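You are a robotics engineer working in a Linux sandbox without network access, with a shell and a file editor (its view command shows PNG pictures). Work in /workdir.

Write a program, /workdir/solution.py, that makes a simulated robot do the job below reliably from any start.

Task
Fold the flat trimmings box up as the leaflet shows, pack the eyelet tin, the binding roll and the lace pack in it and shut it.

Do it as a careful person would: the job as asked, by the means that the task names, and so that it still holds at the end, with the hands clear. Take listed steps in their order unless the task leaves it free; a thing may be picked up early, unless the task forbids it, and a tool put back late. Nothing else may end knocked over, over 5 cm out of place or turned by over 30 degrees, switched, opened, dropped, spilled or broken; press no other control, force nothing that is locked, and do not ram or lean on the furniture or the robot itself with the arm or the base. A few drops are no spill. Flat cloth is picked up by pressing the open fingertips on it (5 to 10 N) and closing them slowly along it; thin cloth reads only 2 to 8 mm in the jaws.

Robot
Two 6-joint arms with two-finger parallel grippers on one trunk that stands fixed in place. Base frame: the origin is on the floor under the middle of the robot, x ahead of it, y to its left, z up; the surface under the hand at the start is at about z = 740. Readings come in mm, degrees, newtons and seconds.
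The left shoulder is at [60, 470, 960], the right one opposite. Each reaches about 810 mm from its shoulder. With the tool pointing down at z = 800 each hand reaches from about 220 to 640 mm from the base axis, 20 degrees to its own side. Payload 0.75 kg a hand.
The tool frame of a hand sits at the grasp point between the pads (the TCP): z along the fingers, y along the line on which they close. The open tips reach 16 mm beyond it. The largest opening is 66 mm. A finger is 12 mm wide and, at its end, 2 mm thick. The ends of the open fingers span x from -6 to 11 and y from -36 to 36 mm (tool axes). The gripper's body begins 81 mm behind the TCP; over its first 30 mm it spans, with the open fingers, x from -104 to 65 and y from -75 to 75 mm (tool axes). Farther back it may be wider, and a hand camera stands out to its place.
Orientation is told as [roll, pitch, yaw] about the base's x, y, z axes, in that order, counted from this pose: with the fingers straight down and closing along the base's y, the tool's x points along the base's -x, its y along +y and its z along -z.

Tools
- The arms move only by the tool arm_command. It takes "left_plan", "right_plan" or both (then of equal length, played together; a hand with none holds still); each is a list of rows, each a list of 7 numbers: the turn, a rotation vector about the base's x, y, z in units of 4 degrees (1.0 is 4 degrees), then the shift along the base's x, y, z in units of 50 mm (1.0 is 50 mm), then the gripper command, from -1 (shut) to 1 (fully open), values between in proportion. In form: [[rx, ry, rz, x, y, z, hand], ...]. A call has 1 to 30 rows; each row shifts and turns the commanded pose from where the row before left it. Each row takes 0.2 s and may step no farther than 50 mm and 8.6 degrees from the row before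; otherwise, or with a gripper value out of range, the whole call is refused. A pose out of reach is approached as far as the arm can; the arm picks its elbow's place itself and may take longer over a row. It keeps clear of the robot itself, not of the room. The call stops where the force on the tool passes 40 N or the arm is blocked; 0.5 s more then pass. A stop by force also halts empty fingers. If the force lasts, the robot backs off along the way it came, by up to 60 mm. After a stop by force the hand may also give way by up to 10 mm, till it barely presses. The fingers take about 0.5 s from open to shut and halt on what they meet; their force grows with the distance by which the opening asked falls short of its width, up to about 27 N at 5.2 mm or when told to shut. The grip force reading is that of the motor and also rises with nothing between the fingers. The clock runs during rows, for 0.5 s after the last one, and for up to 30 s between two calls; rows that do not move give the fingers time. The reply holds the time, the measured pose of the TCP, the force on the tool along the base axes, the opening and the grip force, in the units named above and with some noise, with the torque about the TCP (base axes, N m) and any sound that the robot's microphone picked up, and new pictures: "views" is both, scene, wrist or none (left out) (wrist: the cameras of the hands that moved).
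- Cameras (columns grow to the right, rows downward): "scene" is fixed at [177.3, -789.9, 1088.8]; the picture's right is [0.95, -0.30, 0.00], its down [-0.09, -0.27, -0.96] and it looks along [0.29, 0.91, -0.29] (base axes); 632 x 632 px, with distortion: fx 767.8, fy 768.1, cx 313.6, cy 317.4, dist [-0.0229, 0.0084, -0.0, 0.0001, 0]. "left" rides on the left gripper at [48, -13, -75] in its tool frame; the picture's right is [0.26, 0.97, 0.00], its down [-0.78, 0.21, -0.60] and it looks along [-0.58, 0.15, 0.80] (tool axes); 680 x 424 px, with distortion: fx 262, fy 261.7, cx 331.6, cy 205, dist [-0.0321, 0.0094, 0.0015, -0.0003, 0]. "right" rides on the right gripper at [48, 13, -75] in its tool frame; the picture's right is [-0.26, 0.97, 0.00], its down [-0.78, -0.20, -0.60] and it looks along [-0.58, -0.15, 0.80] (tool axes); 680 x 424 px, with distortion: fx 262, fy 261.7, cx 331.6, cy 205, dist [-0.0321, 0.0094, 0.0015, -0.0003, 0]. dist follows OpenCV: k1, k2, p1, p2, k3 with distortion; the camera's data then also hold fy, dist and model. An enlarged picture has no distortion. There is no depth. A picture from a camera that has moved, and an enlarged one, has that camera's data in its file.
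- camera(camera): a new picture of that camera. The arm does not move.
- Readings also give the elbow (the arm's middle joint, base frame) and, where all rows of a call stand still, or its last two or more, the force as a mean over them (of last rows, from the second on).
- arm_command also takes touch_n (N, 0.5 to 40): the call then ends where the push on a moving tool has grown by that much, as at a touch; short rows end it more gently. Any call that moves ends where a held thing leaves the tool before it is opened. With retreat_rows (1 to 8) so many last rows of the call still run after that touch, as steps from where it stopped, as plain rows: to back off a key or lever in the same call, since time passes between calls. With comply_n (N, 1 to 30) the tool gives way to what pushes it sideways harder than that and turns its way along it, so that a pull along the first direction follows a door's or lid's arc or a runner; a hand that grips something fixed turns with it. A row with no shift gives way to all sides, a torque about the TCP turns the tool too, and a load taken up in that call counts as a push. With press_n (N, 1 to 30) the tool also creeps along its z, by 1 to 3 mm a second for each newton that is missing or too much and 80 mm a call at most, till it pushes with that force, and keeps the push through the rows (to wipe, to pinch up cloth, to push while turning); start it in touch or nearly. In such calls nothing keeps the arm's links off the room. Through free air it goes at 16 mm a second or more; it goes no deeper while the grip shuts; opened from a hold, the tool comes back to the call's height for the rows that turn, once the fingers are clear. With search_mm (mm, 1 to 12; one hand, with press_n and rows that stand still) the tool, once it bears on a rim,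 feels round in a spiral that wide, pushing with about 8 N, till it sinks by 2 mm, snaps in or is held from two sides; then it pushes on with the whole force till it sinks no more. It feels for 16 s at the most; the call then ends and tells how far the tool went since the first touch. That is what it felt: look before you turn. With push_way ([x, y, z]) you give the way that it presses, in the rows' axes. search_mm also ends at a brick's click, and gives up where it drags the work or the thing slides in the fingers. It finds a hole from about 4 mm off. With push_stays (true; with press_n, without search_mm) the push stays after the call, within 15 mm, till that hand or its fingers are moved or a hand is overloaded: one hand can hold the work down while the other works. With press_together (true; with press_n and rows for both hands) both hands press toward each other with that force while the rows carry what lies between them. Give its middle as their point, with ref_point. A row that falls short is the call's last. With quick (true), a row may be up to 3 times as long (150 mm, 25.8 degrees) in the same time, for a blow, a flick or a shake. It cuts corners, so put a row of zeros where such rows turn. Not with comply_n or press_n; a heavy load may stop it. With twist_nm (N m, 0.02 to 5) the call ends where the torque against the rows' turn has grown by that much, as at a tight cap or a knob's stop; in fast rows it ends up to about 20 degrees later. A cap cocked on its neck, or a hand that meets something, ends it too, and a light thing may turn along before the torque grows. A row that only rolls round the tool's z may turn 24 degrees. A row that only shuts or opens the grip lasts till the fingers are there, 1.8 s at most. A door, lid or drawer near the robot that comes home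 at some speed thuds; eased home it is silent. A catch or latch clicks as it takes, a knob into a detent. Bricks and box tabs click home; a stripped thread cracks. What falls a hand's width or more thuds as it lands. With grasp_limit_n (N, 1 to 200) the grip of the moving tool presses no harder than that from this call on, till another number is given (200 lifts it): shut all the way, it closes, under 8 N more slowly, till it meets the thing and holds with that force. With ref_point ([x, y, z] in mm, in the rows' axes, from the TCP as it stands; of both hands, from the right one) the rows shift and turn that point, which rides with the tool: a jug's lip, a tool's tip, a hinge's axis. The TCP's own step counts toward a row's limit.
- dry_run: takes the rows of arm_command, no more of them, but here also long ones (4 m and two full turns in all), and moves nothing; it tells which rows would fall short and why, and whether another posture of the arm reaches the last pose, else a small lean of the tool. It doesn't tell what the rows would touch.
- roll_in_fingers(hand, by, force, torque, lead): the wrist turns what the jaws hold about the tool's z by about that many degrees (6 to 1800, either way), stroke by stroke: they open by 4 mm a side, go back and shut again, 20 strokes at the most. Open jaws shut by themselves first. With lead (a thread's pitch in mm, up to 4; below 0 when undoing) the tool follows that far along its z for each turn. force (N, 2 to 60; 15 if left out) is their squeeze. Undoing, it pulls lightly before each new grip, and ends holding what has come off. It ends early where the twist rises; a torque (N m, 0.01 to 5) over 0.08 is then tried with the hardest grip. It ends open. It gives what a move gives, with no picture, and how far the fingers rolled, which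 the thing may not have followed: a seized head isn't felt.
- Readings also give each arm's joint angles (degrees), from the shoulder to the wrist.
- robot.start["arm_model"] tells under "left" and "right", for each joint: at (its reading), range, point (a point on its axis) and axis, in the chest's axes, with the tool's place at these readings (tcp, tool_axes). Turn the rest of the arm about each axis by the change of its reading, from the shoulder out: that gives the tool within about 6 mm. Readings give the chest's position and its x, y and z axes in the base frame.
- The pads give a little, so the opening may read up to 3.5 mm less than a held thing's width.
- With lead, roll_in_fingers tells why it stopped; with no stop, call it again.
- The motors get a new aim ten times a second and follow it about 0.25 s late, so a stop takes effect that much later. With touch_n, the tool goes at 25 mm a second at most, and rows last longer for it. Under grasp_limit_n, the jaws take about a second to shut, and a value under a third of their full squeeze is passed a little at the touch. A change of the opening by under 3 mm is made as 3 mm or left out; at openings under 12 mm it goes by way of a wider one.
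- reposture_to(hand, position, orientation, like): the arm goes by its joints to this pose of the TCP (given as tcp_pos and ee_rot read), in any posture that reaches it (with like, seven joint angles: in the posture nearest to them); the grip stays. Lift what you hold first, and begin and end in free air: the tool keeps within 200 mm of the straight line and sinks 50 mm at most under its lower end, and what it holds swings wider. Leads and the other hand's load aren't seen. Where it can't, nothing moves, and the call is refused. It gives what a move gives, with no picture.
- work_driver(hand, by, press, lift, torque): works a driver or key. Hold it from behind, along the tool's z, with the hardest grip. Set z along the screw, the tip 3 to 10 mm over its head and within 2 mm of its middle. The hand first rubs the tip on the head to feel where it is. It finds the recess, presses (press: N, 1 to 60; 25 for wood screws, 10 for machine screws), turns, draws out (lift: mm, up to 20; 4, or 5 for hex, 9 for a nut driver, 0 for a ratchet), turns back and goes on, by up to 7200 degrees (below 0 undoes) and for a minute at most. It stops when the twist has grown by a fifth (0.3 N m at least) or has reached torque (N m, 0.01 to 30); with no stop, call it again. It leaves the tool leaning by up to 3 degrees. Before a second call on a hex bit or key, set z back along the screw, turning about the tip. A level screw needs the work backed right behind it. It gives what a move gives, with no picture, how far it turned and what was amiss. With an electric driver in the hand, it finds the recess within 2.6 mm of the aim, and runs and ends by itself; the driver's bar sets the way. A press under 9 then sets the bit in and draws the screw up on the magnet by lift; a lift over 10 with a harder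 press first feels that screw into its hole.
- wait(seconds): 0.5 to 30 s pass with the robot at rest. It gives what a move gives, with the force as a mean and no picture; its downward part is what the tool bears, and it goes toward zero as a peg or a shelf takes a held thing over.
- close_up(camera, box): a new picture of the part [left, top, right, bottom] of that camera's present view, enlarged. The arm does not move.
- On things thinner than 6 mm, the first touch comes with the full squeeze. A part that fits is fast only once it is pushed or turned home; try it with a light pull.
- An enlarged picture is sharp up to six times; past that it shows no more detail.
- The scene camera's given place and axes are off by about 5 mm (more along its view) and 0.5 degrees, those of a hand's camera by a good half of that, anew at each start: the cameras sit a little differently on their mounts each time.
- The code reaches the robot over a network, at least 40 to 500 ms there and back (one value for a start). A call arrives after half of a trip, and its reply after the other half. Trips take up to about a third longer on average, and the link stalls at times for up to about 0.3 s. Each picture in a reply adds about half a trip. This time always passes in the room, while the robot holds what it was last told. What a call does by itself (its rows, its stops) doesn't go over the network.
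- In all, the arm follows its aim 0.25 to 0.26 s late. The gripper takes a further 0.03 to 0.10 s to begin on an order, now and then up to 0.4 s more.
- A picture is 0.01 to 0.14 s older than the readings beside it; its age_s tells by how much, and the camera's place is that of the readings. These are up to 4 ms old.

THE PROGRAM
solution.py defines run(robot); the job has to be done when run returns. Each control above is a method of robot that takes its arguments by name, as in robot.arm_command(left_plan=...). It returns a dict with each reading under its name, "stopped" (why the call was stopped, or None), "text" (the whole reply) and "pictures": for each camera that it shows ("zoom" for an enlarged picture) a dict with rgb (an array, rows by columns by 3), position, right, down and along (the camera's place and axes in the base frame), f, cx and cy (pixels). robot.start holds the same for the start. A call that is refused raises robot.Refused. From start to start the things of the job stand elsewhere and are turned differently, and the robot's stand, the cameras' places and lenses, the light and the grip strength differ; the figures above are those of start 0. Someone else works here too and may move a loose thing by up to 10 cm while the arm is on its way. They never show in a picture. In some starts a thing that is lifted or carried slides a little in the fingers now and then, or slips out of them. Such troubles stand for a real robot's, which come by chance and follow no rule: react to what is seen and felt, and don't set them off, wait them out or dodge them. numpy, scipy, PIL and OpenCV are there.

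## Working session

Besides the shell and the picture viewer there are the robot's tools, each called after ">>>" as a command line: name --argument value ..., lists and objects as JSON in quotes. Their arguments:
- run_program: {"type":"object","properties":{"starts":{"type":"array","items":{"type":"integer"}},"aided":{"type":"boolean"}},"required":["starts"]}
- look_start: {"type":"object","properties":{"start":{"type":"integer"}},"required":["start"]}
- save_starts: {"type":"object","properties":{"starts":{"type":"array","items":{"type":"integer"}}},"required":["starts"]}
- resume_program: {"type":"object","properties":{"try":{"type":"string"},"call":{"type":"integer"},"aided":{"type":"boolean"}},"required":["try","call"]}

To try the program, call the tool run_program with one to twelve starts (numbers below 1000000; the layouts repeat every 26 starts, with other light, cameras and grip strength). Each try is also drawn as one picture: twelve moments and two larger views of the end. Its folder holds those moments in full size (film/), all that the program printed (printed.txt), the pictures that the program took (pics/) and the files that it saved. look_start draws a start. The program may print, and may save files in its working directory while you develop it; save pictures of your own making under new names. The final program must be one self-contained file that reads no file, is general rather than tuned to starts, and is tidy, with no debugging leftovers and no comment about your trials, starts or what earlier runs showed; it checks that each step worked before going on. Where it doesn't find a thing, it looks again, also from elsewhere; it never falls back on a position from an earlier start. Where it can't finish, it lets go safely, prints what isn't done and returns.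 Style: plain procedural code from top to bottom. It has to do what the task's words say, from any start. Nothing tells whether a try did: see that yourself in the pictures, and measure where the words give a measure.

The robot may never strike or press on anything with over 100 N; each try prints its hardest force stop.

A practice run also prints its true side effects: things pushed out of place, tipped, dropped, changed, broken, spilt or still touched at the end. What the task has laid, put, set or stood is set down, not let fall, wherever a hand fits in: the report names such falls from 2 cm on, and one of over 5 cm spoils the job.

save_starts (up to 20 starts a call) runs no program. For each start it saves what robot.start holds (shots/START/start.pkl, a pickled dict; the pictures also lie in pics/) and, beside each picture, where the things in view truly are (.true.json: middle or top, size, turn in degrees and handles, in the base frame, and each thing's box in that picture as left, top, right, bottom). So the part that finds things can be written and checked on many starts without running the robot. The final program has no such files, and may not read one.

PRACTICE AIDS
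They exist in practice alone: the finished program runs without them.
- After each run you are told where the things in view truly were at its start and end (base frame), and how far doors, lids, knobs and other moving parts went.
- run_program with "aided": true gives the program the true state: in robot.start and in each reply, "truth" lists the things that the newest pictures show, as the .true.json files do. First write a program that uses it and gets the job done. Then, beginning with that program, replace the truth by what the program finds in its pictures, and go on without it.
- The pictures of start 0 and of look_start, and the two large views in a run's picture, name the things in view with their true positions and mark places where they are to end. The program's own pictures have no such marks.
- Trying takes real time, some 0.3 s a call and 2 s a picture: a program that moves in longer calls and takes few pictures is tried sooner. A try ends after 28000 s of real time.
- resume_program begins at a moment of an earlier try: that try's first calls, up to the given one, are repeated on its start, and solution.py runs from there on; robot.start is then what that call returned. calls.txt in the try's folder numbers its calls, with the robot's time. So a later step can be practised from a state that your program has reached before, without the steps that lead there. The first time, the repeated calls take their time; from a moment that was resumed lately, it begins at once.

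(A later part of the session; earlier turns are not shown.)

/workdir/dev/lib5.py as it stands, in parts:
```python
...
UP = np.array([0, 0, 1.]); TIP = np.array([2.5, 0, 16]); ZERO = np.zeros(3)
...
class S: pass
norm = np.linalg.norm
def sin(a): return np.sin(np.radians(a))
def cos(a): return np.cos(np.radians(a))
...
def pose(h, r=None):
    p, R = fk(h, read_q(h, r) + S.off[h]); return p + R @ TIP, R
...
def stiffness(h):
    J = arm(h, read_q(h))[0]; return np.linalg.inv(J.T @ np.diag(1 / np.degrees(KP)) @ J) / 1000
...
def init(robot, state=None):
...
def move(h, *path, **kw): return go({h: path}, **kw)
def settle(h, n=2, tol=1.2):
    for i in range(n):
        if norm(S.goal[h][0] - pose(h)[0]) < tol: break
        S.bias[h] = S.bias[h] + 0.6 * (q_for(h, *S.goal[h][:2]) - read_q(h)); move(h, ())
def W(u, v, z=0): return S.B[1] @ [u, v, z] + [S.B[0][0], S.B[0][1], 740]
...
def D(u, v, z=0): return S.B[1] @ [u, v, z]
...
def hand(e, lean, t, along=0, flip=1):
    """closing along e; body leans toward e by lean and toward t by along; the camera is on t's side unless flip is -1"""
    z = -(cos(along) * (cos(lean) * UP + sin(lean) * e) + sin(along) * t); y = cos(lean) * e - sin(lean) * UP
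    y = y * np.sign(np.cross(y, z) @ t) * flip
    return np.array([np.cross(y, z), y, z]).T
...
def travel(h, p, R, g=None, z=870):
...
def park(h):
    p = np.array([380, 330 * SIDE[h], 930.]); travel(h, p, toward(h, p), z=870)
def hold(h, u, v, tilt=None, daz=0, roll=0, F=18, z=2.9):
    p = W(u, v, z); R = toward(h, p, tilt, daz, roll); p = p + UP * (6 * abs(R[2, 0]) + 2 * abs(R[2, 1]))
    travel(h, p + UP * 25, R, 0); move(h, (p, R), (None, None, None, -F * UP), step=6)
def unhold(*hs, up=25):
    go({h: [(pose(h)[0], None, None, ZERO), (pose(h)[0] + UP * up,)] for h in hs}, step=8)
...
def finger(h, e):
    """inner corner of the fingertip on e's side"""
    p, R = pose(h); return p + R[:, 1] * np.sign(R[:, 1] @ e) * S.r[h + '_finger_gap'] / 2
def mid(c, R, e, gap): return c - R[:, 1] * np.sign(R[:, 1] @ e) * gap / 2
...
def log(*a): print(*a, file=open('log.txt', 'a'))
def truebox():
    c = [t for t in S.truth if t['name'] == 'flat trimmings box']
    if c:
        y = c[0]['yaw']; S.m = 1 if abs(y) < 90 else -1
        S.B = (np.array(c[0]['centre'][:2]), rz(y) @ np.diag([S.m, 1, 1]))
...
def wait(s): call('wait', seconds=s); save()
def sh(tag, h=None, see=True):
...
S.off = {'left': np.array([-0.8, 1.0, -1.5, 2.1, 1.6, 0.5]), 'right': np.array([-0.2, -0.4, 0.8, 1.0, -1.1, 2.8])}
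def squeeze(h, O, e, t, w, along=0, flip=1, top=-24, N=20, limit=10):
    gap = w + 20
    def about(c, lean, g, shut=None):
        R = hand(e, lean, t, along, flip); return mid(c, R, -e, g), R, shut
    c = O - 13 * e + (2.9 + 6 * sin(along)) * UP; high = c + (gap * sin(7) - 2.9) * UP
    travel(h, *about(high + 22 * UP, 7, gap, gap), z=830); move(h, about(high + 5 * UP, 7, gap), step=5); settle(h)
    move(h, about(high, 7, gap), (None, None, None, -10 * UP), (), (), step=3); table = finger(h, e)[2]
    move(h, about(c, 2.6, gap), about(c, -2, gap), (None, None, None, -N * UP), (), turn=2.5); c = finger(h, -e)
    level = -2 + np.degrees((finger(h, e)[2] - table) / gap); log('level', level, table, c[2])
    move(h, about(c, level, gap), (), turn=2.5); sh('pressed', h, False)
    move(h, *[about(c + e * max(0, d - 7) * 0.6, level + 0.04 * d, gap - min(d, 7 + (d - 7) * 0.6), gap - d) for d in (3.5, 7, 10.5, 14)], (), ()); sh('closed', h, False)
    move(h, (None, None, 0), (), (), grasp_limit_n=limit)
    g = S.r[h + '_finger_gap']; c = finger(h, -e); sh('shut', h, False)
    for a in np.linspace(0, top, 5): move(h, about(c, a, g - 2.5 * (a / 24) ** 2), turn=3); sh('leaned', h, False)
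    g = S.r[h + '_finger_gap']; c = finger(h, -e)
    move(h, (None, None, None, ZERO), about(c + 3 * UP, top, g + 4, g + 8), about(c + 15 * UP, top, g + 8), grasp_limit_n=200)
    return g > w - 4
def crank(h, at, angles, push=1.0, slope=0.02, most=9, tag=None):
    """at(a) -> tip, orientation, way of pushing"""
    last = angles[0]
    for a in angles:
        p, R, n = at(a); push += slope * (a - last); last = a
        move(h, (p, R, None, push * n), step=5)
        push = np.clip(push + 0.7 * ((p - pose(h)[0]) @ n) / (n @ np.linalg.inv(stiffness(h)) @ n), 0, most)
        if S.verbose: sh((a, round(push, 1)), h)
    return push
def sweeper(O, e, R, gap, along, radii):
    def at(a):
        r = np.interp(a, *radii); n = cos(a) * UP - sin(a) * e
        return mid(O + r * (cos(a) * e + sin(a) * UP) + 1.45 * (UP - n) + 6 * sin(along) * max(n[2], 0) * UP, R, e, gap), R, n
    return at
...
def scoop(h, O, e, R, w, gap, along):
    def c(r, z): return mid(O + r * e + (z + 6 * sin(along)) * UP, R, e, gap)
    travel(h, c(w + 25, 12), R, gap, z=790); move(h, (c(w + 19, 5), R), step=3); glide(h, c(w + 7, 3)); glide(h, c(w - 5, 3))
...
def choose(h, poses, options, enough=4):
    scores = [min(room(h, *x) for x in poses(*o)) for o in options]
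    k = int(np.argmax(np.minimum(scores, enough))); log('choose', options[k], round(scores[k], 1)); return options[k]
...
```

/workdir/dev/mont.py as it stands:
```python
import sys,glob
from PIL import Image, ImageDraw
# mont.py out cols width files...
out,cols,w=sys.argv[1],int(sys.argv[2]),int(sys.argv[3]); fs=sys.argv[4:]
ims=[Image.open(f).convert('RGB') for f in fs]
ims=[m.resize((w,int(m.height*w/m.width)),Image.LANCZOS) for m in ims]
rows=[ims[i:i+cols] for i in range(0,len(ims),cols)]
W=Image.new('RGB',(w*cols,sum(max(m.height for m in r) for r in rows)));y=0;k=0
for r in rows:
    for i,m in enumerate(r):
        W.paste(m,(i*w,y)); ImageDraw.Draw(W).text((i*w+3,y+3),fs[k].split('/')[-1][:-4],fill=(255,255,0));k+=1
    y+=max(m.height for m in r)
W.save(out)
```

```bash
cd /workdir; cat $(ls -d runs/* | tail -1)/log.txt | sed 's/array//g;s/np.float64//g'
```

```text
choose (0, 0) 4.7
184 ('top', (0.7)) r [-47.4 -48.8  20.6]  err [0.9 1.4 0.6] g 0.0 15.4 ls=80 rs=78 lbe=83 rbe=84 lfe=124 [428   2 741  31   0]
186 rest r [-49.5 -90.7  54.5]  err [ 2.8  0.1 -0.6] g 0.0 15.7 ls=73 rs=78 lbe=83 rbe=84 lfe=72 [428   2 741  31   0]
choose (31, 120) 1.5
190 (0, (3.9)) r [ 117.2 -107.3   31.6]  err [ 5.7  4.8 12.8] g 0.0 15.7 ls=73 rs=80 lbe=83 rbe=84 lfe=72 rfe=4 [427   2 741  31   0]
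192 (10, (4.1)) r [ 103.7 -107.1   31.3]  err [ 2.5  7.1 10.5] g 0.0 15.9 ls=73 rs=92 lbe=83 rbe=84 lfe=72 rfe=12 [427   2 741  31   0]
194 (20, (3.4)) r [  90.8 -104.2   30. ]  err [ 0.5 10.3  8.5] g 0.0 15.7 ls=73 rs=92 lbe=83 rbe=84 lfe=72 rfe=30 [427   2 741  31   0]
196 (30, (2.6)) r [  80.9 -102.7   25.2]  err [ 0.2 10.2  4.2] g 0.0 15.6 ls=73 rs=92 lbe=83 rbe=84 lfe=72 rfe=43 [427   2 741  31   0]
198 (40, (1.6)) r [ 71.6 -99.6  21.8]  err [-0.7 10.4  1. ] g 0.0 16.1 ls=73 rs=92 lbe=83 rbe=84 lfe=72 rfe=57 [427   2 741  31   0]
200 (50, (1.0)) r [ 63.5 -98.9  18.7]  err [-1.1  6.5 -1.9] g 0.0 15.3 ls=73 rs=92 lbe=83 rbe=84 lfe=72 rfe=64 [427   2 741  31   0]
202 (60, (0.8)) r [ 58.2 -97.   19.5]  err [ 0.4  2.3 -0.8] g 0.0 15.6 ls=73 rs=92 lbe=83 rbe=84 lfe=72 rfe=66 [427   2 741  31   0]
204 (70, (0.9)) r [ 54.  -92.5  19.6]  err [ 1.6 -0.3 -0.5] g 0.0 15.7 ls=73 rs=92 lbe=83 rbe=84 lfe=72 rfe=72 [427   2 741  31   0]
206 (80, (0.6)) r [ 48.9 -80.2  20.1]  err [0.4 4.  0.2] g 0.0 15.9 ls=73 rs=92 lbe=83 rbe=84 lfe=72 rfe=86 [427   2 741  31   0]
208 (90, (0.5)) r [ 47.  -75.3  19.8]  err [ 0.8  1.3 -0. ] g 0.0 15.6 ls=73 rs=92 lbe=83 rbe=84 lfe=72 rfe=92 [427   2 741  31   0]
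210 (100, (0.5)) r [ 45.8 -67.9  21.4]  err [0.6 0.7 1.6] g 0.0 15.8 ls=73 rs=89 lbe=83 rbe=84 lfe=72 rfe=99 [427   2 741  31   0]
212 (110, (0.4)) r [ 47.  -60.1  21.3]  err [1.4 0.5 1.4] g 0.0 15.4 ls=73 rs=90 lbe=83 rbe=84 lfe=72 rfe=107 [427   2 741  31   0]
214 (123, (0.3)) r [ 49.4 -50.6  20.7]  err [ 1.1 -0.   0.8] g 0.0 15.2 ls=73 rs=88 lbe=83 rbe=84 lfe=72 rfe=116 [427   2 741  31   0]
216 (123, (0.1)) r [ 49.2 -49.4  20.9]  err [0.9 1.2 1. ] g 0.0 15.8 ls=73 rs=87 lbe=83 rbe=84 lfe=72 rfe=117 [427   2 741  31   0]
218 ('top', (0.1)) r [ 48.3 -49.1  20.2]  err [0.  1.5 0.3] g 0.0 15.4 ls=73 rs=87 lbe=83 rbe=84 lfe=72 rfe=116 [427   2 741  31   0]
220 rest r [ 53.5 -92.1  53.3]  err [ 1.   0.1 -1.8] g 0.0 15.8 ls=73 rs=75 lbe=83 rbe=84 lfe=72 rfe=68 [427   2 741  31   0]
222 ears ls=73 rs=75 lbe=83 rbe=84 lfe=72 rfe=68 [427   3 741  31   0]
```

```bash
cd /workdir/dev; cat > e25.py <<'E'
def run(robot):
    init(robot,'/workdir/runs/043_start15/state222.pkl'); truebox()
    h='right'; e=D(0,-1); t=D(-1,0)
    unhold('left'); hold('left',0,35,roll=90,F=20)
    O=W(0,-118.8)
    along, flip = choose(h, lambda a, f: [(O + 15 * e + 12 * UP, hand(e, l, t, a, f), 60) for l in (3, -28)], [(a, f) for a in (0,10, 15, 20, 25, 30) for f in (1,-1)])
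    log(squeeze(h, O, e, t, 41.2, along, flip, -26, limit=8)); sh('squeezed',h)
    O=W(0,-69); rad=([0,20,45,90],[85,81,68,45])
    lean, along, flip = choose(h, lambda l, a, f: [(mid(O + 116 * e + 8 * UP, hand(e, l, t, a, f), e, 30), hand(e, l, t, a, f), 30)] + [sweeper(O, e, hand(e, l, t, a, f), 30, a, rad)(x)[:2] + (30,) for x in (10, 45, 80)], [(l, a, f) for l in (28, 20) for a in (0, 10, -10, 20, 25, 30, 35, 40) for f in (1, -1)])
    R = hand(e, lean, t, along, flip); scoop(h, O, e, R, 91, 30, abs(along)); sh('scooped',h)
    at = sweeper(O, e, R, 30, abs(along), rad); S.verbose=1
    f = crank(h, at, [5, 10, 18, 27, 36, 45, 55, 65, 75, 85],1,0.01); wait(3); sh(('top', round(f, 1)), h)
    move(h, *[at(a)[:2] + (None, ZERO) for a in (70,50)], (at(50)[0] + 70 * e+20*UP,), step=8); sh('rest',h)
E
cat lib5.py e25.py > ../solution.py
```

```text
(no output)
```

>>> resume_program --try "043_start15" --call 222 --aided true

```text
start 15: the program ran to its end; ended at 444 s after 51 calls; force stops 0; side effects: trim box is still touched; picture: runs/044_start15/film.png
truly, at the start (base frame, mm): flat trimmings box middle [474.0, -16.0, 741.0], turned -10.0 degrees; eyelet tin middle [379.0, 342.0, 748.0], turned -113.0 degrees; flat trimmings box inside top [475.0, -15.0, 743.0], turned -10.0 degrees; binding roll middle [629.0, 287.0, 748.0], turned 77.0 degrees; lace pack middle [426.0, -299.0, 748.0], turned 54.0 degrees; flat trimmings box lid flap middle [517.0, 238.0, 741.0], turned to 0.0 degrees (shut 90.0, open 0.0); flat trimmings box left lid wing middle [402.0, 177.0, 741.0], turned to 0.0 degrees (shut 90.0, open 0.0); flat trimmings box left front ear middle [348.0, -89.0, 741.0], turned to -0.0 degrees (shut 90.0, open 0.0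); flat trimmings box lid middle [504.0, 158.0, 741.0], turned to 0.0 degrees (shut 90.0, open 0.0); flat trimmings box left side middle [363.0, 2.0, 741.0], turned to 0.0 degrees (shut 90.0, open 0.0); flat trimmings box front wall middle [459.0, -106.0, 741.0], turned to -0.0 degrees (shut 90.0, open 0.0); flat trimmings box wall top middle [455.0, -130.0, 741.0], turned to -0.0 degrees (shut 90.0, open 0.0); flat trimmings box inner wall middle [451.0, -154.0, 741.0], turned to 0.0 degrees (shut 90.0, open 0.0); flat trimmings box left back ear middle [378.0, 91.0, 741.0], turned to 0.0 degrees (shut 90.0, open 0.0); flat trimmings box back wall middle [489.0, 73.0, 741.0], turned to -0.0 degrees (shut 90.0, open 0.0); flat trimmings box right lid wing middle [606.0, 143.0, 741.0], turned to 0.0 degrees (shut 90.0, open 0.0)
truly, at the end (base frame, mm): flat trimmings box middle [426.0, 5.0, 741.0], turned 31.0 degrees; eyelet tin middle [379.0, 342.0, 748.0], turned -113.0 degrees; flat trimmings box inside top [425.0, 6.0, 743.0], turned 31.0 degrees; binding roll middle [629.0, 287.0, 748.0], turned 77.0 degrees; flat trimmings box back wall middle [379.0, 82.0, 741.0], turned to 0.1 degrees (shut 90.0, open 0.0); flat trimmings box inner wall middle [486.0, -94.0, 795.0], turned to 5.1 degrees (shut 90.0, open 0.0); flat trimmings box right back ear middle [455.0, 103.0, 770.0], turned to 83.4 degrees (shut 90.0, open 0.0); flat trimmings box left back ear middle [325.0, 24.0, 770.0], turned to 82.9 degrees (shut 90.0, open 0.0); flat trimmings box wall top middle [478.0, -82.0, 775.0], turned to 5.4 degrees (shut 90.0, open 0.0); flat trimmings box right side middle [510.0, 56.0, 762.0], turned to 70.5 degrees (shut 90.0, open 0.0); flat trimmings box left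 side middle [341.0, -46.0, 762.0], turned to 70.4 degrees (shut 90.0, open 0.0); flat trimmings box front wall middle [469.0, -67.0, 757.0], turned to 44.8 degrees (shut 90.0, open 0.0); flat trimmings box lid middle [334.0, 156.0, 742.0], turned to -0.1 degrees (shut 90.0, open 0.0); flat trimmings box right front ear middle [529.0, -21.0, 770.0], turned to 68.5 degrees (shut 90.0, open 0.0); flat trimmings box left front ear middle [400.0, -97.0, 770.0], turned to 72.5 degrees (shut 90.0, open 0.0); flat trimmings box right lid wing middle [421.0, 211.0, 742.0], turned to 0.1 degrees (shut 90.0, open 0.0)
truly, parts that move: flat trimmings box lid flap turns from 90 (shut) to 0 (open) degrees: 0 at the start, 0 to 0 on the way, 0 at the end; flat trimmings box left lid wing turns from 90 (shut) to 0 (open) degrees: 0 at the start, 0 to 0 on the way, -0 at the end; flat trimmings box left front ear turns from 90 (shut) to 0 (open) degrees: -0 at the start, -0 to 125.2 on the way, 72.5 at the end; flat trimmings box lid turns from 90 (shut) to 0 (open) degrees: 0 at the start, -0.1 to 0 on the way, -0.1 at the end; flat trimmings box left side turns from 90 (shut) to 0 (open) degrees: 0 at the start, 0 to 92.3 on the way, 70.4 at the end; flat trimmings box front wall turns from 90 (shut) to 0 (open) degrees: -0 at the start, -0.2 to 82.9 on the way, 44.8 at the end; flat trimmings box wall top turns from 90 (shut) to 0 (open) degrees: -0 at the start, -0 to 18.5 on the way, 5.4 at the end; flat trimmings box inner wall turns from 90 (shut) to 0 (open) degrees: 0 at the start, 0 to 14.1 on the way, 5.1 at the end
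```

```bash
cd /workdir; cat $(ls -d runs/* | tail -1)/log.txt | sed 's/array//g;s/np.float64//g'
```

```text
choose (10, 1) 7.3
level 2.1237635303699625 740.8933522775262 743.6110758850485
232 pressed r [  -2.3 -106.6    3.8] [  -4.3 -167.8    1.1] err [-1.3 -0.3 -0. ] g 61.3 0.6 ls=73 rs=75 lbe=83 rbe=84 lfe=72 rfe=68 [427   3 741  31   0]
233 closed r [  -2.8 -107.8    3.4] [  -3.7 -158.8    0.9] err [-1.3  2.2 -0.3] g 51.0 7.3 ls=73 rs=75 lbe=83 rbe=84 lfe=72 rfe=68 [427   3 741  31   0]
234 shut r [  -2.8 -107.8    3.3] [  -3.7 -158.8    0.8] err [-1.3  2.2 -0.4] g 51.0 7.2 ls=73 rs=75 lbe=83 rbe=84 lfe=72 rfe=68 [427   3 741  31   0]
235 leaned r [  -2.9 -107.8    3.2] [  -3.8 -158.6    2.9] err [-0.5  0.2 -0.3] g 50.8 6.6 ls=73 rs=75 lbe=83 rbe=84 lfe=72 rfe=68 [427   3 741  31   0]
236 leaned r [  -2.8 -107.5    3.1] [  -3.6 -157.7    8.4] err [-0.4  0.5 -0.4] g 50.5 7.5 ls=73 rs=75 lbe=83 rbe=84 lfe=72 rfe=68 [427   3 741  31   0]
237 leaned r [  -2.9 -107.4    3.3] [  -3.6 -156.3   13.8] err [-0.4  0.5 -0.4] g 50.0 6.6 ls=73 rs=75 lbe=83 rbe=84 lfe=72 rfe=68 [427   3 741  31   0]
238 leaned r [  -2.8 -107.2    3.2] [  -3.6 -154.2   18.9] err [-0.4  0.4 -0.5] g 49.6 7.8 ls=73 rs=75 lbe=83 rbe=84 lfe=72 rfe=68 [427   3 741  31   0]
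239 leaned r [  -2.7 -107.1    3.6] [  -3.4 -151.8   24. ] err [-0.2 -0.  -0.1] g 49.1 6.5 ls=73 rs=75 lbe=83 rbe=84 lfe=72 rfe=68 [427   3 741  31   0]
True
241 squeezed r [  -4.1 -111.    18.5] [  -3.9 -162.4   43.6] err [-1.7 -2.6 -0.1] g 57.2 0.0 ls=73 rs=75 lbe=83 rbe=83 wt=4 lfe=72 rfe=68 iw=2 [426   4 741  31   0]
choose (28, 0, 1) 5.6
244 glide r [   0.  -149.7   16.8] [  -0.1 -176.3    2.5] err [-0.4  0.2 -1.7] g 30.2 0.0 ls=73 rs=75 lbe=83 rbe=83 wt=4 lfe=72 rfe=68 iw=2 [426   4 741  31   0]
245 glide r [   1.2 -144.9   20.9] [   1.2 -171.5    6.7] err [0.8 0.9 3.1] g 30.2 0.1 ls=73 rs=75 lbe=83 rbe=83 wt=4 lfe=72 rfe=68 iw=2 [426   4 741  31   0]
246 glide r [  -0.5 -142.2   17.1] [  -0.7 -168.9    3. ] err [-0.9 -0.4  0.1] g 30.2 0.0 ls=73 rs=75 lbe=83 rbe=83 wt=4 lfe=72 rfe=68 iw=2 [426   4 741  31   0]
247 glide r [   1.  -136.6   16.9] [   1.2 -163.3    2.7] err [ 0.8 -0.8 -0.2] g 30.2 0.1 ls=73 rs=75 lbe=83 rbe=83 wt=4 lfe=72 rfe=68 iw=2 [426   4 741  31   0]
248 glide r [   1.1 -131.4   16.7] [   0.9 -158.1    2.6] err [ 0.7 -1.6 -0.4] g 30.2 0.3 ls=73 rs=75 lbe=83 rbe=83 wt=4 lfe=72 rfe=68 iw=2 [426   4 741  31   0]
249 scooped r [   1.1 -131.4   16.7] [   0.9 -158.1    2.6] err [ 0.7 -1.6 -0.4] g 30.2 0.3 ls=73 rs=75 lbe=83 rbe=83 wt=4 lfe=72 rfe=68 iw=3 [426   4 741  31   0]
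251 (5, (0.8)) r [   0.9 -130.6   22.2] [   0.8 -157.4    7.9] err [ 0.5 -3.1  0.7] g 30.4 0.2 ls=73 rs=75 lbe=83 fw=2 rbe=83 wt=5 lfe=72 rfe=68 iw=4 [426   4 741  31   0]
253 (10, (1.3)) r [   1.1 -129.7   28.1] [   1.  -156.6   13.8] err [ 0.7 -4.1 -0.5] g 30.5 0.6 ls=73 rs=75 lbe=83 fw=5 rbe=83 wt=6 lfe=72 rfe=68 iw=6 [426   4 741  31   0]
255 (18, (1.6)) r [   1.  -126.4   40.2] [   1.1 -153.5   25.9] err [ 0.7 -4.9  0.8] g 30.6 0.3 ls=73 rs=75 lbe=83 fw=10 rbe=83 wt=9 lfe=72 rfe=68 iw=8 [426   4 741  31   0]
257 (27, (3.1)) r [   1.6 -122.8   47.8] [   1.2 -150.1   33.3] err [ 1.  -9.7 -1.8] g 30.9 1.6 ls=73 rs=75 lbe=83 fw=12 rbe=83 wt=12 lfe=72 rfe=68 iw=10 [426   4 741  31   0]
259 (36, (4.4)) r [   2.4 -115.5   58.4] [   1.9 -143.1   43.7] err [  1.8 -12.5   1. ] g 31.2 2.4 ls=73 rs=75 lbe=83 fw=17 rbe=83 wt=16 lfe=72 rfe=68 iw=14 [426   4 741  31   0]
261 (45, (3.4)) r [  2.8 -91.5  71.2] [   2.9 -118.8   56.5] err [3.  2.  8.3] g 31.0 0.9 ls=73 rs=75 lbe=83 fw=39 rbe=83 wt=15 lfe=72 rfe=68 iw=13 [426   5 741  31   0]
263 (55, (3.0)) r [  1.9 -81.2  72.1] [   2.  -108.4   57.3] err [2.2 0.4 5.5] g 30.9 1.4 ls=73 rs=71 lbe=83 fw=50 rbe=83 wt=12 lfe=73 rfe=72 iw=10 [426   5 741  31   0]
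265 (65, (2.9)) r [  4.6 -70.2  73.3] [  4.6 -97.2  58.6] err [4.8 0.  5.7] g 30.8 1.0 ls=71 rs=71 lbe=83 fw=59 rbe=83 wt=11 lfe=77 rfe=77 iw=9 [426   5 741  31   0]
267 (75, (2.9)) r [  2.9 -59.9  70.9] [  3.1 -86.9  56.3] err [ 3.2 -0.4  4.6] g 30.7 0.7 ls=70 rs=70 lbe=83 fw=70 rbe=83 wt=9 lfe=81 rfe=81 iw=7 [426   5 741  31   0]
269 (85, (2.9)) r [  2.5 -50.   69.1] [  2.8 -77.   54.5] err [2.8 0.1 6.1] g 30.6 1.0 ls=70 rs=70 lbe=83 fw=81 rbe=83 wt=8 lfe=86 rfe=86 iw=6 [426   5 741  31   0]
271 ('top', (2.9)) r [  2.2 -48.   68.8] [  2.6 -74.9  54.4] err [2.5 2.1 5.9] g 30.5 0.7 ls=70 rs=70 lbe=83 fw=83 rbe=83 wt=8 lfe=87 rfe=87 iw=6 [426   5 741  31   0]
273 rest r [  -0.3 -158.4   84.5] [  -0.1 -185.    70.4] err [-0.  -0.5 -0.2] g 30.2 0.0 ls=70 rs=70 lbe=83 fw=45 rbe=83 wt=5 lfe=72 rfe=68 iw=5 [426   5 741  31   0]
```

```bash
cd /workdir/dev; cat > e26.py <<'E'
def follow(h, path, most=6, gain=0.6):
    F = ZERO
    for p, R, g, push, tag in path:
        move(h, (p, R, g, F + push), step=5, turn=4)
        F = F + gain * stiffness(h) @ (p - pose(h)[0]); F = F * min(1, most / norm(F))
        if S.verbose: sh((tag, (S.B[1].T @ F).round(1)), h)
def run(robot):
    init(robot,'/workdir/runs/044_start15/state273.pkl'); truebox()
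    h='right'; e=D(0,-1); t=D(-1,0); S.verbose=1
    key=np.array([(30,3,35,40),(45,5,35,40),(65,15,35,40),(85,27,35,40),(90,40,35,40),(90,55,28,38),(90,70,15,27),(90,80,5,19),(90,86,0,14)],float)
    def at(k,along=10,flip=1):
        f,c,lean,gap=[np.interp(k,range(len(key)),x) for x in key.T]
        d=lambda a: cos(a)*e+sin(a)*UP
        B=W(0,-69,1.45)+43.1*d(f)+6.7*d(f+c)+25*d(f+2*c)-(1.45+2*cos(min(c*1.5,90)))*d(f+2*c+90)
        R=hand(e,lean,t,along,flip)
        return mid(B,R,-e,gap),R,gap,0*UP,(round(f),round(c))
    along,flip=choose(h,lambda a,f:[at(k,a,f)[:3] for k in (0,4,6,8)],[(a,f) for a in (0,10,15,20,25,30) for f in (1,-1)])
    move(h,at(0,along,flip)[:3],step=10)
    follow(h,[at(k,along,flip) for k in np.arange(1,8.1,0.5)])
    move(h,(None,None,0,ZERO),(),(),views='both'); sh('pinched',h); log(S.r['text'])
    move(h,(None,None,30),(),(pose(h)[0]+50*UP,),step=10,views='both'); sh('released',h)
E
cat lib5.py e26.py > ../solution.py
```

```text
(no output)
```

>>> resume_program --try "044_start15" --call 273 --aided true

```text
start 15: the program ran to its end; ended at 478 s after 35 calls; force stops 0; side effects: trim box is still touched; picture: runs/045_start15/film.png
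truly, at the start (base frame, mm): flat trimmings box middle [474.0, -16.0, 741.0], turned -10.0 degrees; eyelet tin middle [379.0, 342.0, 748.0], turned -113.0 degrees; flat trimmings box inside top [475.0, -15.0, 743.0], turned -10.0 degrees; binding roll middle [629.0, 287.0, 748.0], turned 77.0 degrees; lace pack middle [426.0, -299.0, 748.0], turned 54.0 degrees; flat trimmings box lid flap middle [517.0, 238.0, 741.0], turned to 0.0 degrees (shut 90.0, open 0.0); flat trimmings box left lid wing middle [402.0, 177.0, 741.0], turned to 0.0 degrees (shut 90.0, open 0.0); flat trimmings box left front ear middle [348.0, -89.0, 741.0], turned to -0.0 degrees (shut 90.0, open 0.0); flat trimmings box lid middle [504.0, 158.0, 741.0], turned to 0.0 degrees (shut 90.0, open 0.0); flat trimmings box left side middle [363.0, 2.0, 741.0], turned to 0.0 degrees (shut 90.0, open 0.0); flat trimmings box front wall middle [459.0, -106.0, 741.0], turned to -0.0 degrees (shut 90.0, open 0.0); flat trimmings box wall top middle [455.0, -130.0, 741.0], turned to -0.0 degrees (shut 90.0, open 0.0); flat trimmings box inner wall middle [451.0, -154.0, 741.0], turned to 0.0 degrees (shut 90.0, open 0.0); flat trimmings box left back ear middle [378.0, 91.0, 741.0], turned to 0.0 degrees (shut 90.0, open 0.0); flat trimmings box back wall middle [489.0, 73.0, 741.0], turned to -0.0 degrees (shut 90.0, open 0.0); flat trimmings box right lid wing middle [606.0, 143.0, 741.0], turned to 0.0 degrees (shut 90.0, open 0.0)
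truly, at the end (base frame, mm): flat trimmings box middle [426.0, 5.0, 741.0], turned 31.0 degrees; eyelet tin middle [379.0, 342.0, 748.0], turned -113.0 degrees; flat trimmings box inside top [425.0, 7.0, 743.0], turned 31.0 degrees; binding roll middle [629.0, 287.0, 748.0], turned 77.0 degrees; flat trimmings box inner wall middle [461.0, -52.0, 797.0], turned to 5.2 degrees (shut 90.0, open 0.0); flat trimmings box back wall middle [379.0, 83.0, 742.0], turned to 0.2 degrees (shut 90.0, open 0.0); flat trimmings box wall top middle [471.0, -69.0, 782.0], turned to 74.6 degrees (shut 90.0, open 0.0); flat trimmings box front wall middle [467.0, -62.0, 761.0], turned to 62.4 degrees (shut 90.0, open 0.0); flat trimmings box right back ear middle [458.0, 105.0, 771.0], turned to 83.4 degrees (shut 90.0, open 0.0); flat trimmings box left back ear middle [322.0, 22.0, 772.0], turned to 82.9 degrees (shut 90.0, open 0.0); flat trimmings box right front ear middle [523.0, -7.0, 772.0], turned to 101.1 degrees (shut 90.0, open 0.0); flat trimmings box right side middle [512.0, 57.0, 761.0], turned to 64.6 degrees (shut 90.0, open 0.0); flat trimmings box left side middle [339.0, -48.0, 761.0], turned to 62.2 degrees (shut 90.0, open 0.0); flat trimmings box lid middle [334.0, 156.0, 742.0], turned to -0.2 degrees (shut 90.0, open 0.0); flat trimmings box right lid wing middle [421.0, 212.0, 742.0], turned to 0.1 degrees (shut 90.0, open 0.0); flat trimmings box left lid wing middle [245.0, 105.0, 742.0], turned to -0.0 degrees (shut 90.0, open 0.0)
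truly, parts that move: flat trimmings box lid flap turns from 90 (shut) to 0 (open) degrees: 0 at the start, 0 to 0 on the way, 0 at the end; flat trimmings box left lid wing turns from 90 (shut) to 0 (open) degrees: 0 at the start, 0 to 0 on the way, -0 at the end; flat trimmings box left front ear turns from 90 (shut) to 0 (open) degrees: -0 at the start, -0 to 170 on the way, 169.1 at the end; flat trimmings box lid turns from 90 (shut) to 0 (open) degrees: 0 at the start, -0.2 to 0 on the way, -0.2 at the end; flat trimmings box left side turns from 90 (shut) to 0 (open) degrees: 0 at the start, 0 to 73.1 on the way, 62.2 at the end; flat trimmings box front wall turns from 90 (shut) to 0 (open) degrees: -0 at the start, -0.2 to 109.2 on the way, 62.4 at the end; flat trimmings box wall top turns from 90 (shut) to 0 (open) degrees: -0 at the start, -0 to 127.4 on the way, 74.6 at the end; flat trimmings box inner wall turns from 90 (shut) to 0 (open) degrees: 0 at the start, 0 to 15.7 on the way, 5.2 at the end
```

```bash
cd /workdir; cat $(ls -d runs/* | tail -1)/log.txt | sed 's/array//g;s/np.float64//g' | cut -c1-330; ls $(ls -d runs/* | tail -1)/pics | grep png | tr '\n' ' '
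```

```text
choose (25, 1) 2.0
276 ((45, 5), ([ 2. ,  0.7, -0.7])) r [  -1.7 -123.8   54.2] [  -1.9 -156.8   31.5] err [-1.8 -3.  -1.3] g 40.1 0.1 ls=70 rs=70 lbe=83 fw=50 rbe=83 wt=5 lfe=72 rfe=71 iw=5 [426   5 741  31   0]
278 ((55, 10), ([ 2.4,  1.1, -1. ])) r [   0.7 -110.1   66.3] [   0.6 -143.    43.5] err [ 0.7 -3.9  0.3] g 40.0 0.1 ls=70 rs=70 lbe=83 fw=60 rbe=83 wt=6 lfe=77 rfe=77 iw=5 [426   5 741  31   0]
280 ((65, 15), ([ 2.2,  1.4, -1.1])) r [  1.1 -92.3  72.6] [   1.1 -125.2   50. ] err [ 1.1 -2.9  0.5] g 39.9 0.0 ls=70 rs=70 lbe=83 fw=72 rbe=83 wt=7 lfe=82 rfe=82 iw=6 [426   5 741  31   0]
282 ((75, 21), ([ 2. ,  1.8, -1.2])) r [  1.7 -75.4  73.7] [   1.1 -108.3   50.8] err [ 1.4 -4.5  0.3] g 40.1 0.1 ls=70 rs=70 lbe=83 fw=85 rbe=83 wt=8 lfe=88 rfe=88 iw=6 [426   5 741  31   0]
284 ((85, 27), ([ 0.8,  2.2, -1.3])) r [  4.4 -60.7  71.4] [  3.8 -93.4  48.7] err [ 4.1 -7.4  2.3] g 39.8 0.1 ls=70 rs=70 lbe=83 fw=95 rbe=83 wt=11 lfe=103 rfe=103 iw=9 [426   5 741  31   0]
286 ((88, 34), ([-0.2,  2.5, -2.2])) r [  4.6 -51.5  67.6] [  4.5 -84.4  44.9] err [ 4.6 -5.5  4.2] g 40.0 0.0 ls=69 rs=69 lbe=83 fw=99 rbe=83 wt=18 lfe=118 rfe=118 iw=14 [426   5 741  31   0]
288 ((90, 40), ([-0.2,  2.9, -4.1])) r [  4.5 -44.1  62.4] [  4.  -77.   39.1] err [ 4.2 -3.7  5.8] g 40.3 0.2 ls=66 rs=67 lbe=83 fw=102 rbe=83 wt=28 lfe=128 rfe=128 iw=16 [426   5 741  31   0]
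290 ((90, 48), ([-2. ,  2.2, -5.1])) r [  4.5 -36.5  56.2] [  4.2 -71.1  34.7] err [4.4 1.8 6.7] g 40.7 1.1 ls=64 rs=66 lbe=83 fw=106 rbe=83 wt=39 lfe=141 rfe=144 iw=15 [426   5 741  31   0]
292 ((90, 55), ([-3.6,  0.7, -4.7])) r [  2.9 -32.3  47.9] [  2.8 -66.3  29.3] err [2.8 6.9 6.1] g 38.7 1.8 ls=63 rs=64 lbe=83 fw=109 rbe=83 wt=54 lfe=152 rfe=152 iw=15 [426   5 741  31   0]
294 ((90, 62), ([-0.6,  0.5, -6. ])) r [  1.4 -31.7  45.9] [  1.6 -63.1  33. ] err [ 1.5  9.5 10.9] g 33.9 2.4 ls=63 rs=63 lbe=83 fw=109 rbe=83 wt=59 lfe=156 rfe=156 iw=14 [426   5 741  31   0]
296 ((90, 70), ([-0.2, -0.1, -6. ])) r [  1.  -38.   34.5] [  1.4 -64.6  27.3] err [1.2 7.3 5.8] g 27.5 3.0 ls=62 rs=63 lbe=83 fw=106 rbe=83 wt=96 lfe=168 rfe=168 iw=13 [426   5 741  31   0]
298 ((90, 75), ([ 0.3, -0.4, -6. ])) r [ -0.1 -42.4  28.7] [ -0.1 -65.6  24.5] err [-0.1  6.1  3.2] g 23.6 2.1 ls=62 rs=64 lbe=83 fw=105 rbe=83 wt=116 lfe=170 rfe=170 iw=11 [426   5 741  31   0]
300 ((90, 80), ([ 1.5, -0.3, -5.8])) r [ -0.  -44.   28.8] [  0.1 -64.9  26.9] err [0.  7.5 6. ] g 21.0 6.9 ls=62 rs=64 lbe=83 fw=103 rbe=83 wt=121 lfe=170 rfe=170 iw=8 [426   5 741  31   0]
302 ((90, 83), ([ 2.3, -0.2, -5.5])) r [  0.2 -44.8  28.7] [  0.4 -64.9  27.6] err [0.3 8.3 7. ] g 20.1 10.4 ls=62 rs=64 lbe=83 fw=102 rbe=83 wt=124 lfe=169 rfe=170 iw=6 [426   5 741  31   0]
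304 ((90, 86), ([ 2.7, -0.2, -5.4])) r [  0.5 -45.3  28.5] [  0.7 -64.5  28.3] err [0.6 9.5 8. ] g 19.2 18.3 ls=62 rs=64 lbe=83 fw=102 rbe=83 wt=127 lfe=169 rfe=169 iw=3 [426   5 741  31   0]
306 pinched r [  0.4 -45.1  28.6] [  0.6 -64.3  28.4] err [0.5 9.7 8. ] g 19.2 18.3 ls=62 rs=64 lbe=83 fw=102 rbe=83 wt=127 lfe=169 rfe=169 iw=3 [426   5 741  31   0]
time_s: 474.4
left_tcp_pos: [407.6, 44.1, 760.7]
left_ee_rot: [-20.3, 1.6, 41.4]
left_wrist_force: [0.0, 0.3, 20.2]
left_mean force: [-0.16, 0.92, 19.44]
left_torque: [-0.2, -0.11, -0.01]
left_finger_gap: 0.0
left_gripper_force: 15.4
left_joint angles: [50.4, 43.1, 0.0, 86.3, 1.8, 30.3, 90.7]
left_elbow: [218.0, 278.0, 1138.0]
right_tcp_pos: [451.5, -44.1, 783.5]
right_ee_rot: [-2.2, -25.3, 35.7]
right_wrist_force: [-7.2, -5.1, 11.4]
right_mean force: [-8.03, -6.05, 11.86]
right_torque: [0.02, 0.4, -0.01]
right_finger_gap: 19.2
right_gripper_force: 18.3
right_joint angles: [50.2, 43.8, 0.0, 80.9, -15.6, 32.2, 26.5]
right_elbow: [220.2, -277.0, 1135.1]
right joints allow a turn about the tool's z of: [150.0, -200.0]
chest position: [-0.5, -0.1, 960.2]
chest axes: [[1.0, 0.0, 0.0006], [0.0, 1.0, 0.0001], [-0.0006, -0.0001, 1.0]]
308 released r [  1.5 -38.5  79.1] [  1.7 -68.7  79.1] err [1.1 1.1 0.6] g 30.2 0.1 ls=62 rs=65 lbe=83 fw=62 rbe=83 wt=75 lfe=169 rfe=101 iw=5 [426   5 741  31   0]
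326_scene.png 329_scene.png 331_scene.png 333_scene.png 335_scene.png 337_scene.png 339_scene.png 341_scene.png 343_scene.png 345_scene.png 347_scene.png 349_scene.png 351_scene.png 353_scene.png 355_scene.png 357_scene.png 358_right.png 358_scene.png 359_scene.png 360_right.png 360_scene.png 361_scene.png 
```

```bash
cd /workdir/runs/045_start15/pics; python3 ../../../dev/mont.py /workdir/tmp/a.png 2 680 358_right.png 360_right.png 343_scene.png 361_scene.png
```

```text
(no output)
```

View /workdir/tmp/a.png

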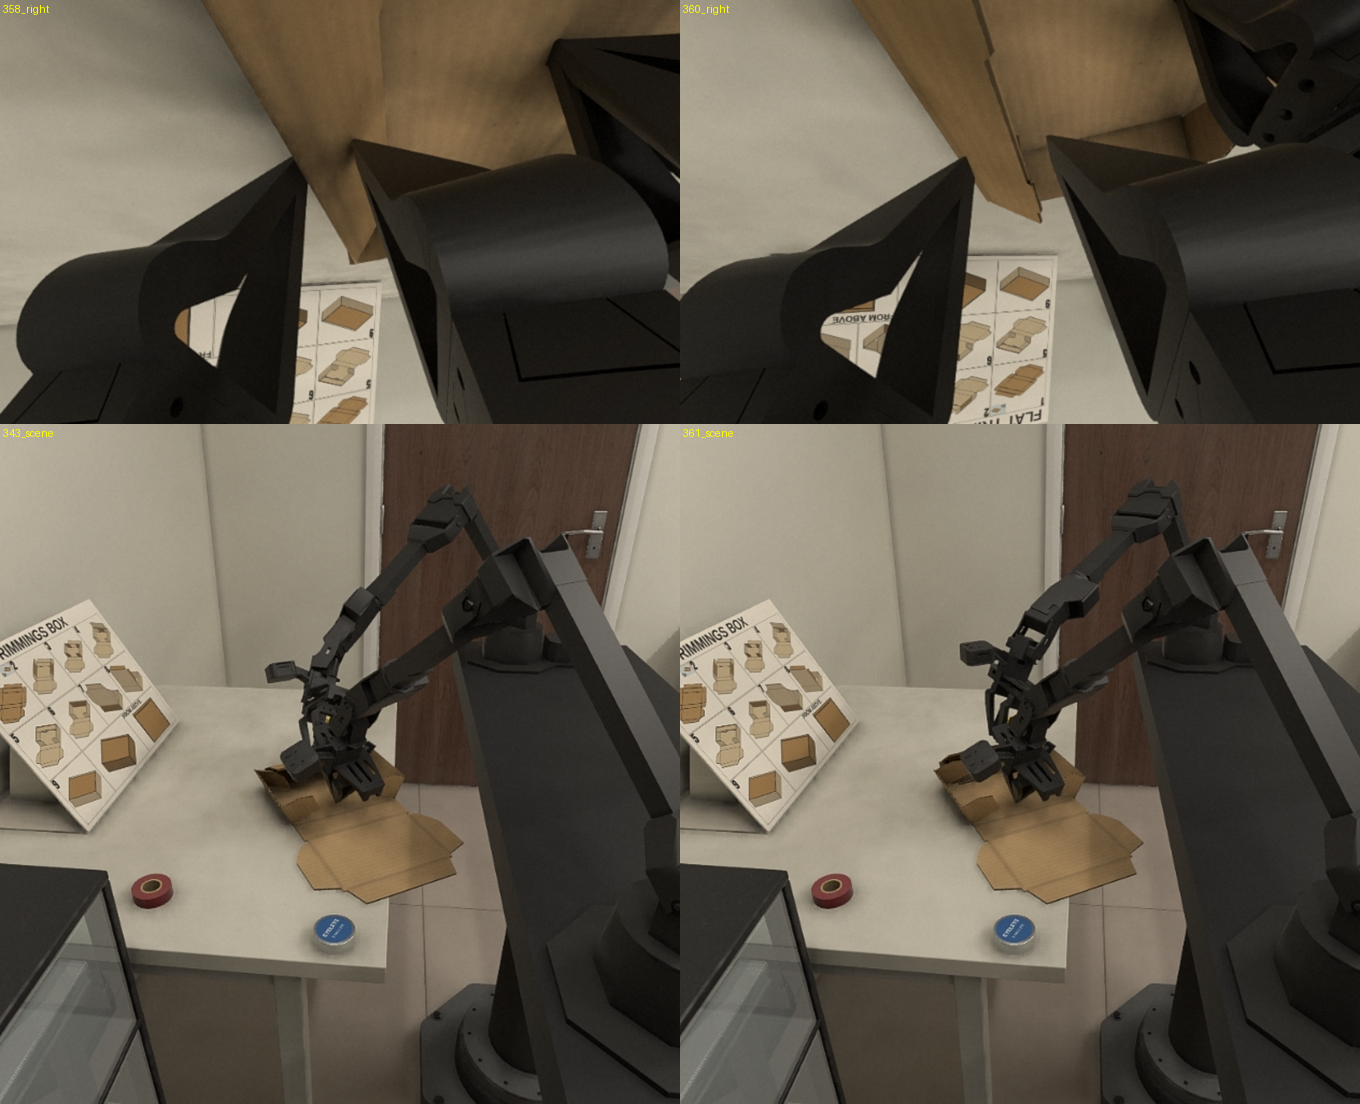

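```bash
cd /workdir/dev; python3 - <<'E'
s=open('lib5.py').read()
old=s[s.index("def squeeze("):s.index("def crank(")]
new='''def squeeze(h, O, e, t, w, along=0, flip=1, top=-24, N=20, limit=8, a=13, see=False):
    gap = min(w + a + 7, 65)
    def about(c, lean, g, shut=None):
        R = hand(e, lean, t, along, flip); return mid(c, R, -e, g), R, shut
    c = O - a * e + (2.9 + 6 * sin(along)) * UP; high = c + (gap * sin(7) - 2.9) * UP
    travel(h, *about(high + 22 * UP, 7, gap, gap), z=830); move(h, about(high + 5 * UP, 7, gap), step=5); settle(h)
    move(h, about(high, 7, gap), (None, None, None, -10 * UP), (), (), step=3); table = finger(h, e)[2]
    move(h, about(c, 2.6, gap), about(c, -2, gap), (None, None, None, -N * UP), (), turn=2.5); c = finger(h, -e)
    level = -2 + np.degrees((finger(h, e)[2] - table) / gap); log('level', level, table, c[2])
    move(h, about(c, level, gap), (), turn=2.5); sh('pressed', h, False)
    move(h, *[about(c + e * max(0, d - 7) * 0.6, level + 0.04 * d, gap - min(d, 7 + (d - 7) * 0.6), gap - d) for d in (3.5, 7, 10.5, 14)], (), ()); sh('closed', h, False)
    move(h, (None, None, 0), (), (), grasp_limit_n=limit)
    g = S.r[h + '_finger_gap']; c = finger(h, -e); sh('shut', h, False); a = g - w
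    for l in np.linspace(0, top, 7)[1:]: move(h, about(c, l, a * cos(l) + np.sqrt(w * w - (a * sin(l)) ** 2)), turn=3); sh('leaned', h, see)
    g = S.r[h + '_finger_gap']; c = finger(h, -e)
    move(h, (None, None, None, ZERO), about(c + 3 * UP, top, g + 6, g + 12), about(c + 15 * UP, top, g + 12), grasp_limit_n=200)
    return g
def pinch_fold(h, O, e, t, w, along=0, flip=1, top=-12, N=14, a=10):
    gap = min(w + a + 7, 65)
    def about(c, lean, g, shut=None):
        R = hand(e, lean, t, along, flip); return mid(c, R, -e, g), R, shut
    c = O - a * e + (2.9 + 6 * sin(along)) * UP
    move(h, about(c + 45 * UP, -15, gap, gap), about(c + 40 * UP, -2, gap), about(c + 6 * UP, -2, gap), step=10); settle(h)
    move(h, about(c, -2, gap), (None, None, None, -N * UP), (), step=3); c = finger(h, -e); sh('pressed', h)
    for g in np.linspace(gap - 10, a + 2, 6):
        move(h, about(c, -2, g, g), (), grasp_limit_n=15); sh('closing', h)
    move(h, about(c, top, g), (), turn=3); wait(3); sh('top', h)
    move(h, (None, None, None, ZERO), about(c + 3 * UP, top, g + 15, g + 25), about(c + 10 * UP, 0, 50, 60), about(c + 55 * UP, 0, 50), grasp_limit_n=200, step=12)
'''
s=s.replace(old,new)
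open('lib5.py','w').write(s)
E
cat > e27.py <<'E'
def run(robot):
    init(robot,'/workdir/runs/043_start15/state222.pkl'); truebox()
    h='right'; e=D(0,-1); t=D(-1,0)
    unhold('left'); park('left')
    O=W(0,-118.8)
    along, flip = choose(h, lambda a, f: [(O + 12 * e + (3+30*sin(-l)) * UP, hand(e, l, t, a, f), 60) for l in (0, -38)], [(a, f) for a in (0,10, 15, 20, 25, 30) for f in (1,-1)])
    log(squeeze(h, O, e, t, 41.2, along, flip, -42, limit=9, a=18, see=True)); sh('squeezed',h)
    pinch_fold(h,O,e,t,41.2,along,flip); sh('rest',h)
E
cat lib5.py e27.py > ../solution.py
```

```text
(no output)
```

>>> resume_program --try "043_start15" --call 222 --aided true

```text
start 15: the program ran to its end; ended at 438 s after 45 calls; force stops 0; side effects: none; picture: runs/046_start15/film.png
truly, at the start (base frame, mm): flat trimmings box middle [474.0, -16.0, 741.0], turned -10.0 degrees; eyelet tin middle [379.0, 342.0, 748.0], turned -113.0 degrees; flat trimmings box inside top [475.0, -15.0, 743.0], turned -10.0 degrees; binding roll middle [629.0, 287.0, 748.0], turned 77.0 degrees; lace pack middle [426.0, -299.0, 748.0], turned 54.0 degrees; flat trimmings box lid flap middle [517.0, 238.0, 741.0], turned to 0.0 degrees (shut 90.0, open 0.0); flat trimmings box left lid wing middle [402.0, 177.0, 741.0], turned to 0.0 degrees (shut 90.0, open 0.0); flat trimmings box left front ear middle [348.0, -89.0, 741.0], turned to -0.0 degrees (shut 90.0, open 0.0); flat trimmings box lid middle [504.0, 158.0, 741.0], turned to 0.0 degrees (shut 90.0, open 0.0); flat trimmings box left side middle [363.0, 2.0, 741.0], turned to 0.0 degrees (shut 90.0, open 0.0); flat trimmings box front wall middle [459.0, -106.0, 741.0], turned to -0.0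 degrees (shut 90.0, open 0.0); flat trimmings box wall top middle [455.0, -130.0, 741.0], turned to -0.0 degrees (shut 90.0, open 0.0); flat trimmings box inner wall middle [451.0, -154.0, 741.0], turned to 0.0 degrees (shut 90.0, open 0.0); flat trimmings box left back ear middle [378.0, 91.0, 741.0], turned to 0.0 degrees (shut 90.0, open 0.0); flat trimmings box back wall middle [489.0, 73.0, 741.0], turned to -0.0 degrees (shut 90.0, open 0.0); flat trimmings box right lid wing middle [606.0, 143.0, 741.0], turned to 0.0 degrees (shut 90.0, open 0.0)
truly, at the end (base frame, mm): flat trimmings box middle [414.0, 26.0, 742.0], turned 32.0 degrees; eyelet tin middle [379.0, 342.0, 748.0], turned -113.0 degrees; flat trimmings box inside top [413.0, 28.0, 743.0], turned 32.0 degrees; binding roll middle [629.0, 287.0, 748.0], turned 77.0 degrees; flat trimmings box inner wall middle [487.0, -93.0, 747.0], turned to 0.2 degrees (shut 90.0, open 0.0); flat trimmings box wall top middle [474.0, -72.0, 742.0], turned to 12.3 degrees (shut 90.0, open 0.0); flat trimmings box front wall middle [461.0, -51.0, 742.0], turned to -0.9 degrees (shut 90.0, open 0.0); flat trimmings box left front ear middle [390.0, -75.0, 770.0], turned to 72.0 degrees (shut 90.0, open 0.0); flat trimmings box right front ear middle [516.0, 0.0, 769.0], turned to 67.5 degrees (shut 90.0, open 0.0); flat trimmings box left side middle [330.0, -25.0, 763.0], turned to 73.1 degrees (shut 90.0, open 0.0); flat trimmings box right side middle [497.0, 77.0, 763.0], turned to 74.6 degrees (shut 90.0, open 0.0); flat trimmings box right lid wing middle [408.0, 233.0, 742.0], turned to 0.1 degrees (shut 90.0, open 0.0); flat trimmings box lid flap middle [279.0, 245.0, 742.0], turned to 0.0 degrees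 (shut 90.0, open 0.0); flat trimmings box left back ear middle [314.0, 46.0, 769.0], turned to 82.5 degrees (shut 90.0, open 0.0); flat trimmings box right back ear middle [441.0, 123.0, 769.0], turned to 82.9 degrees (shut 90.0, open 0.0); flat trimmings box back wall middle [366.0, 104.0, 742.0], turned to 0.1 degrees (shut 90.0, open 0.0)
truly, parts that move: flat trimmings box lid flap turns from 90 (shut) to 0 (open) degrees: 0 at the start, 0 to 0 on the way, 0 at the end; flat trimmings box left lid wing turns from 90 (shut) to 0 (open) degrees: 0 at the start, 0 to 0 on the way, -0 at the end; flat trimmings box left front ear turns from 90 (shut) to 0 (open) degrees: -0 at the start, -0 to 72.5 on the way, 72 at the end; flat trimmings box lid turns from 90 (shut) to 0 (open) degrees: 0 at the start, -0.1 to 0 on the way, -0.1 at the end; flat trimmings box left side turns from 90 (shut) to 0 (open) degrees: 0 at the start, 0 to 73.1 on the way, 73.1 at the end; flat trimmings box front wall turns from 90 (shut) to 0 (open) degrees: -0 at the start, -3.7 to -0 on the way, -0.9 at the end; flat trimmings box wall top turns from 90 (shut) to 0 (open) degrees: -0 at the start, -0 to 41.2 on the way, 12.3 at the end; flat trimmings box inner wall turns from 90 (shut) to 0 (open) degrees: 0 at the start, -0.5 to 14.4 on the way, 0.2 at the end
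```

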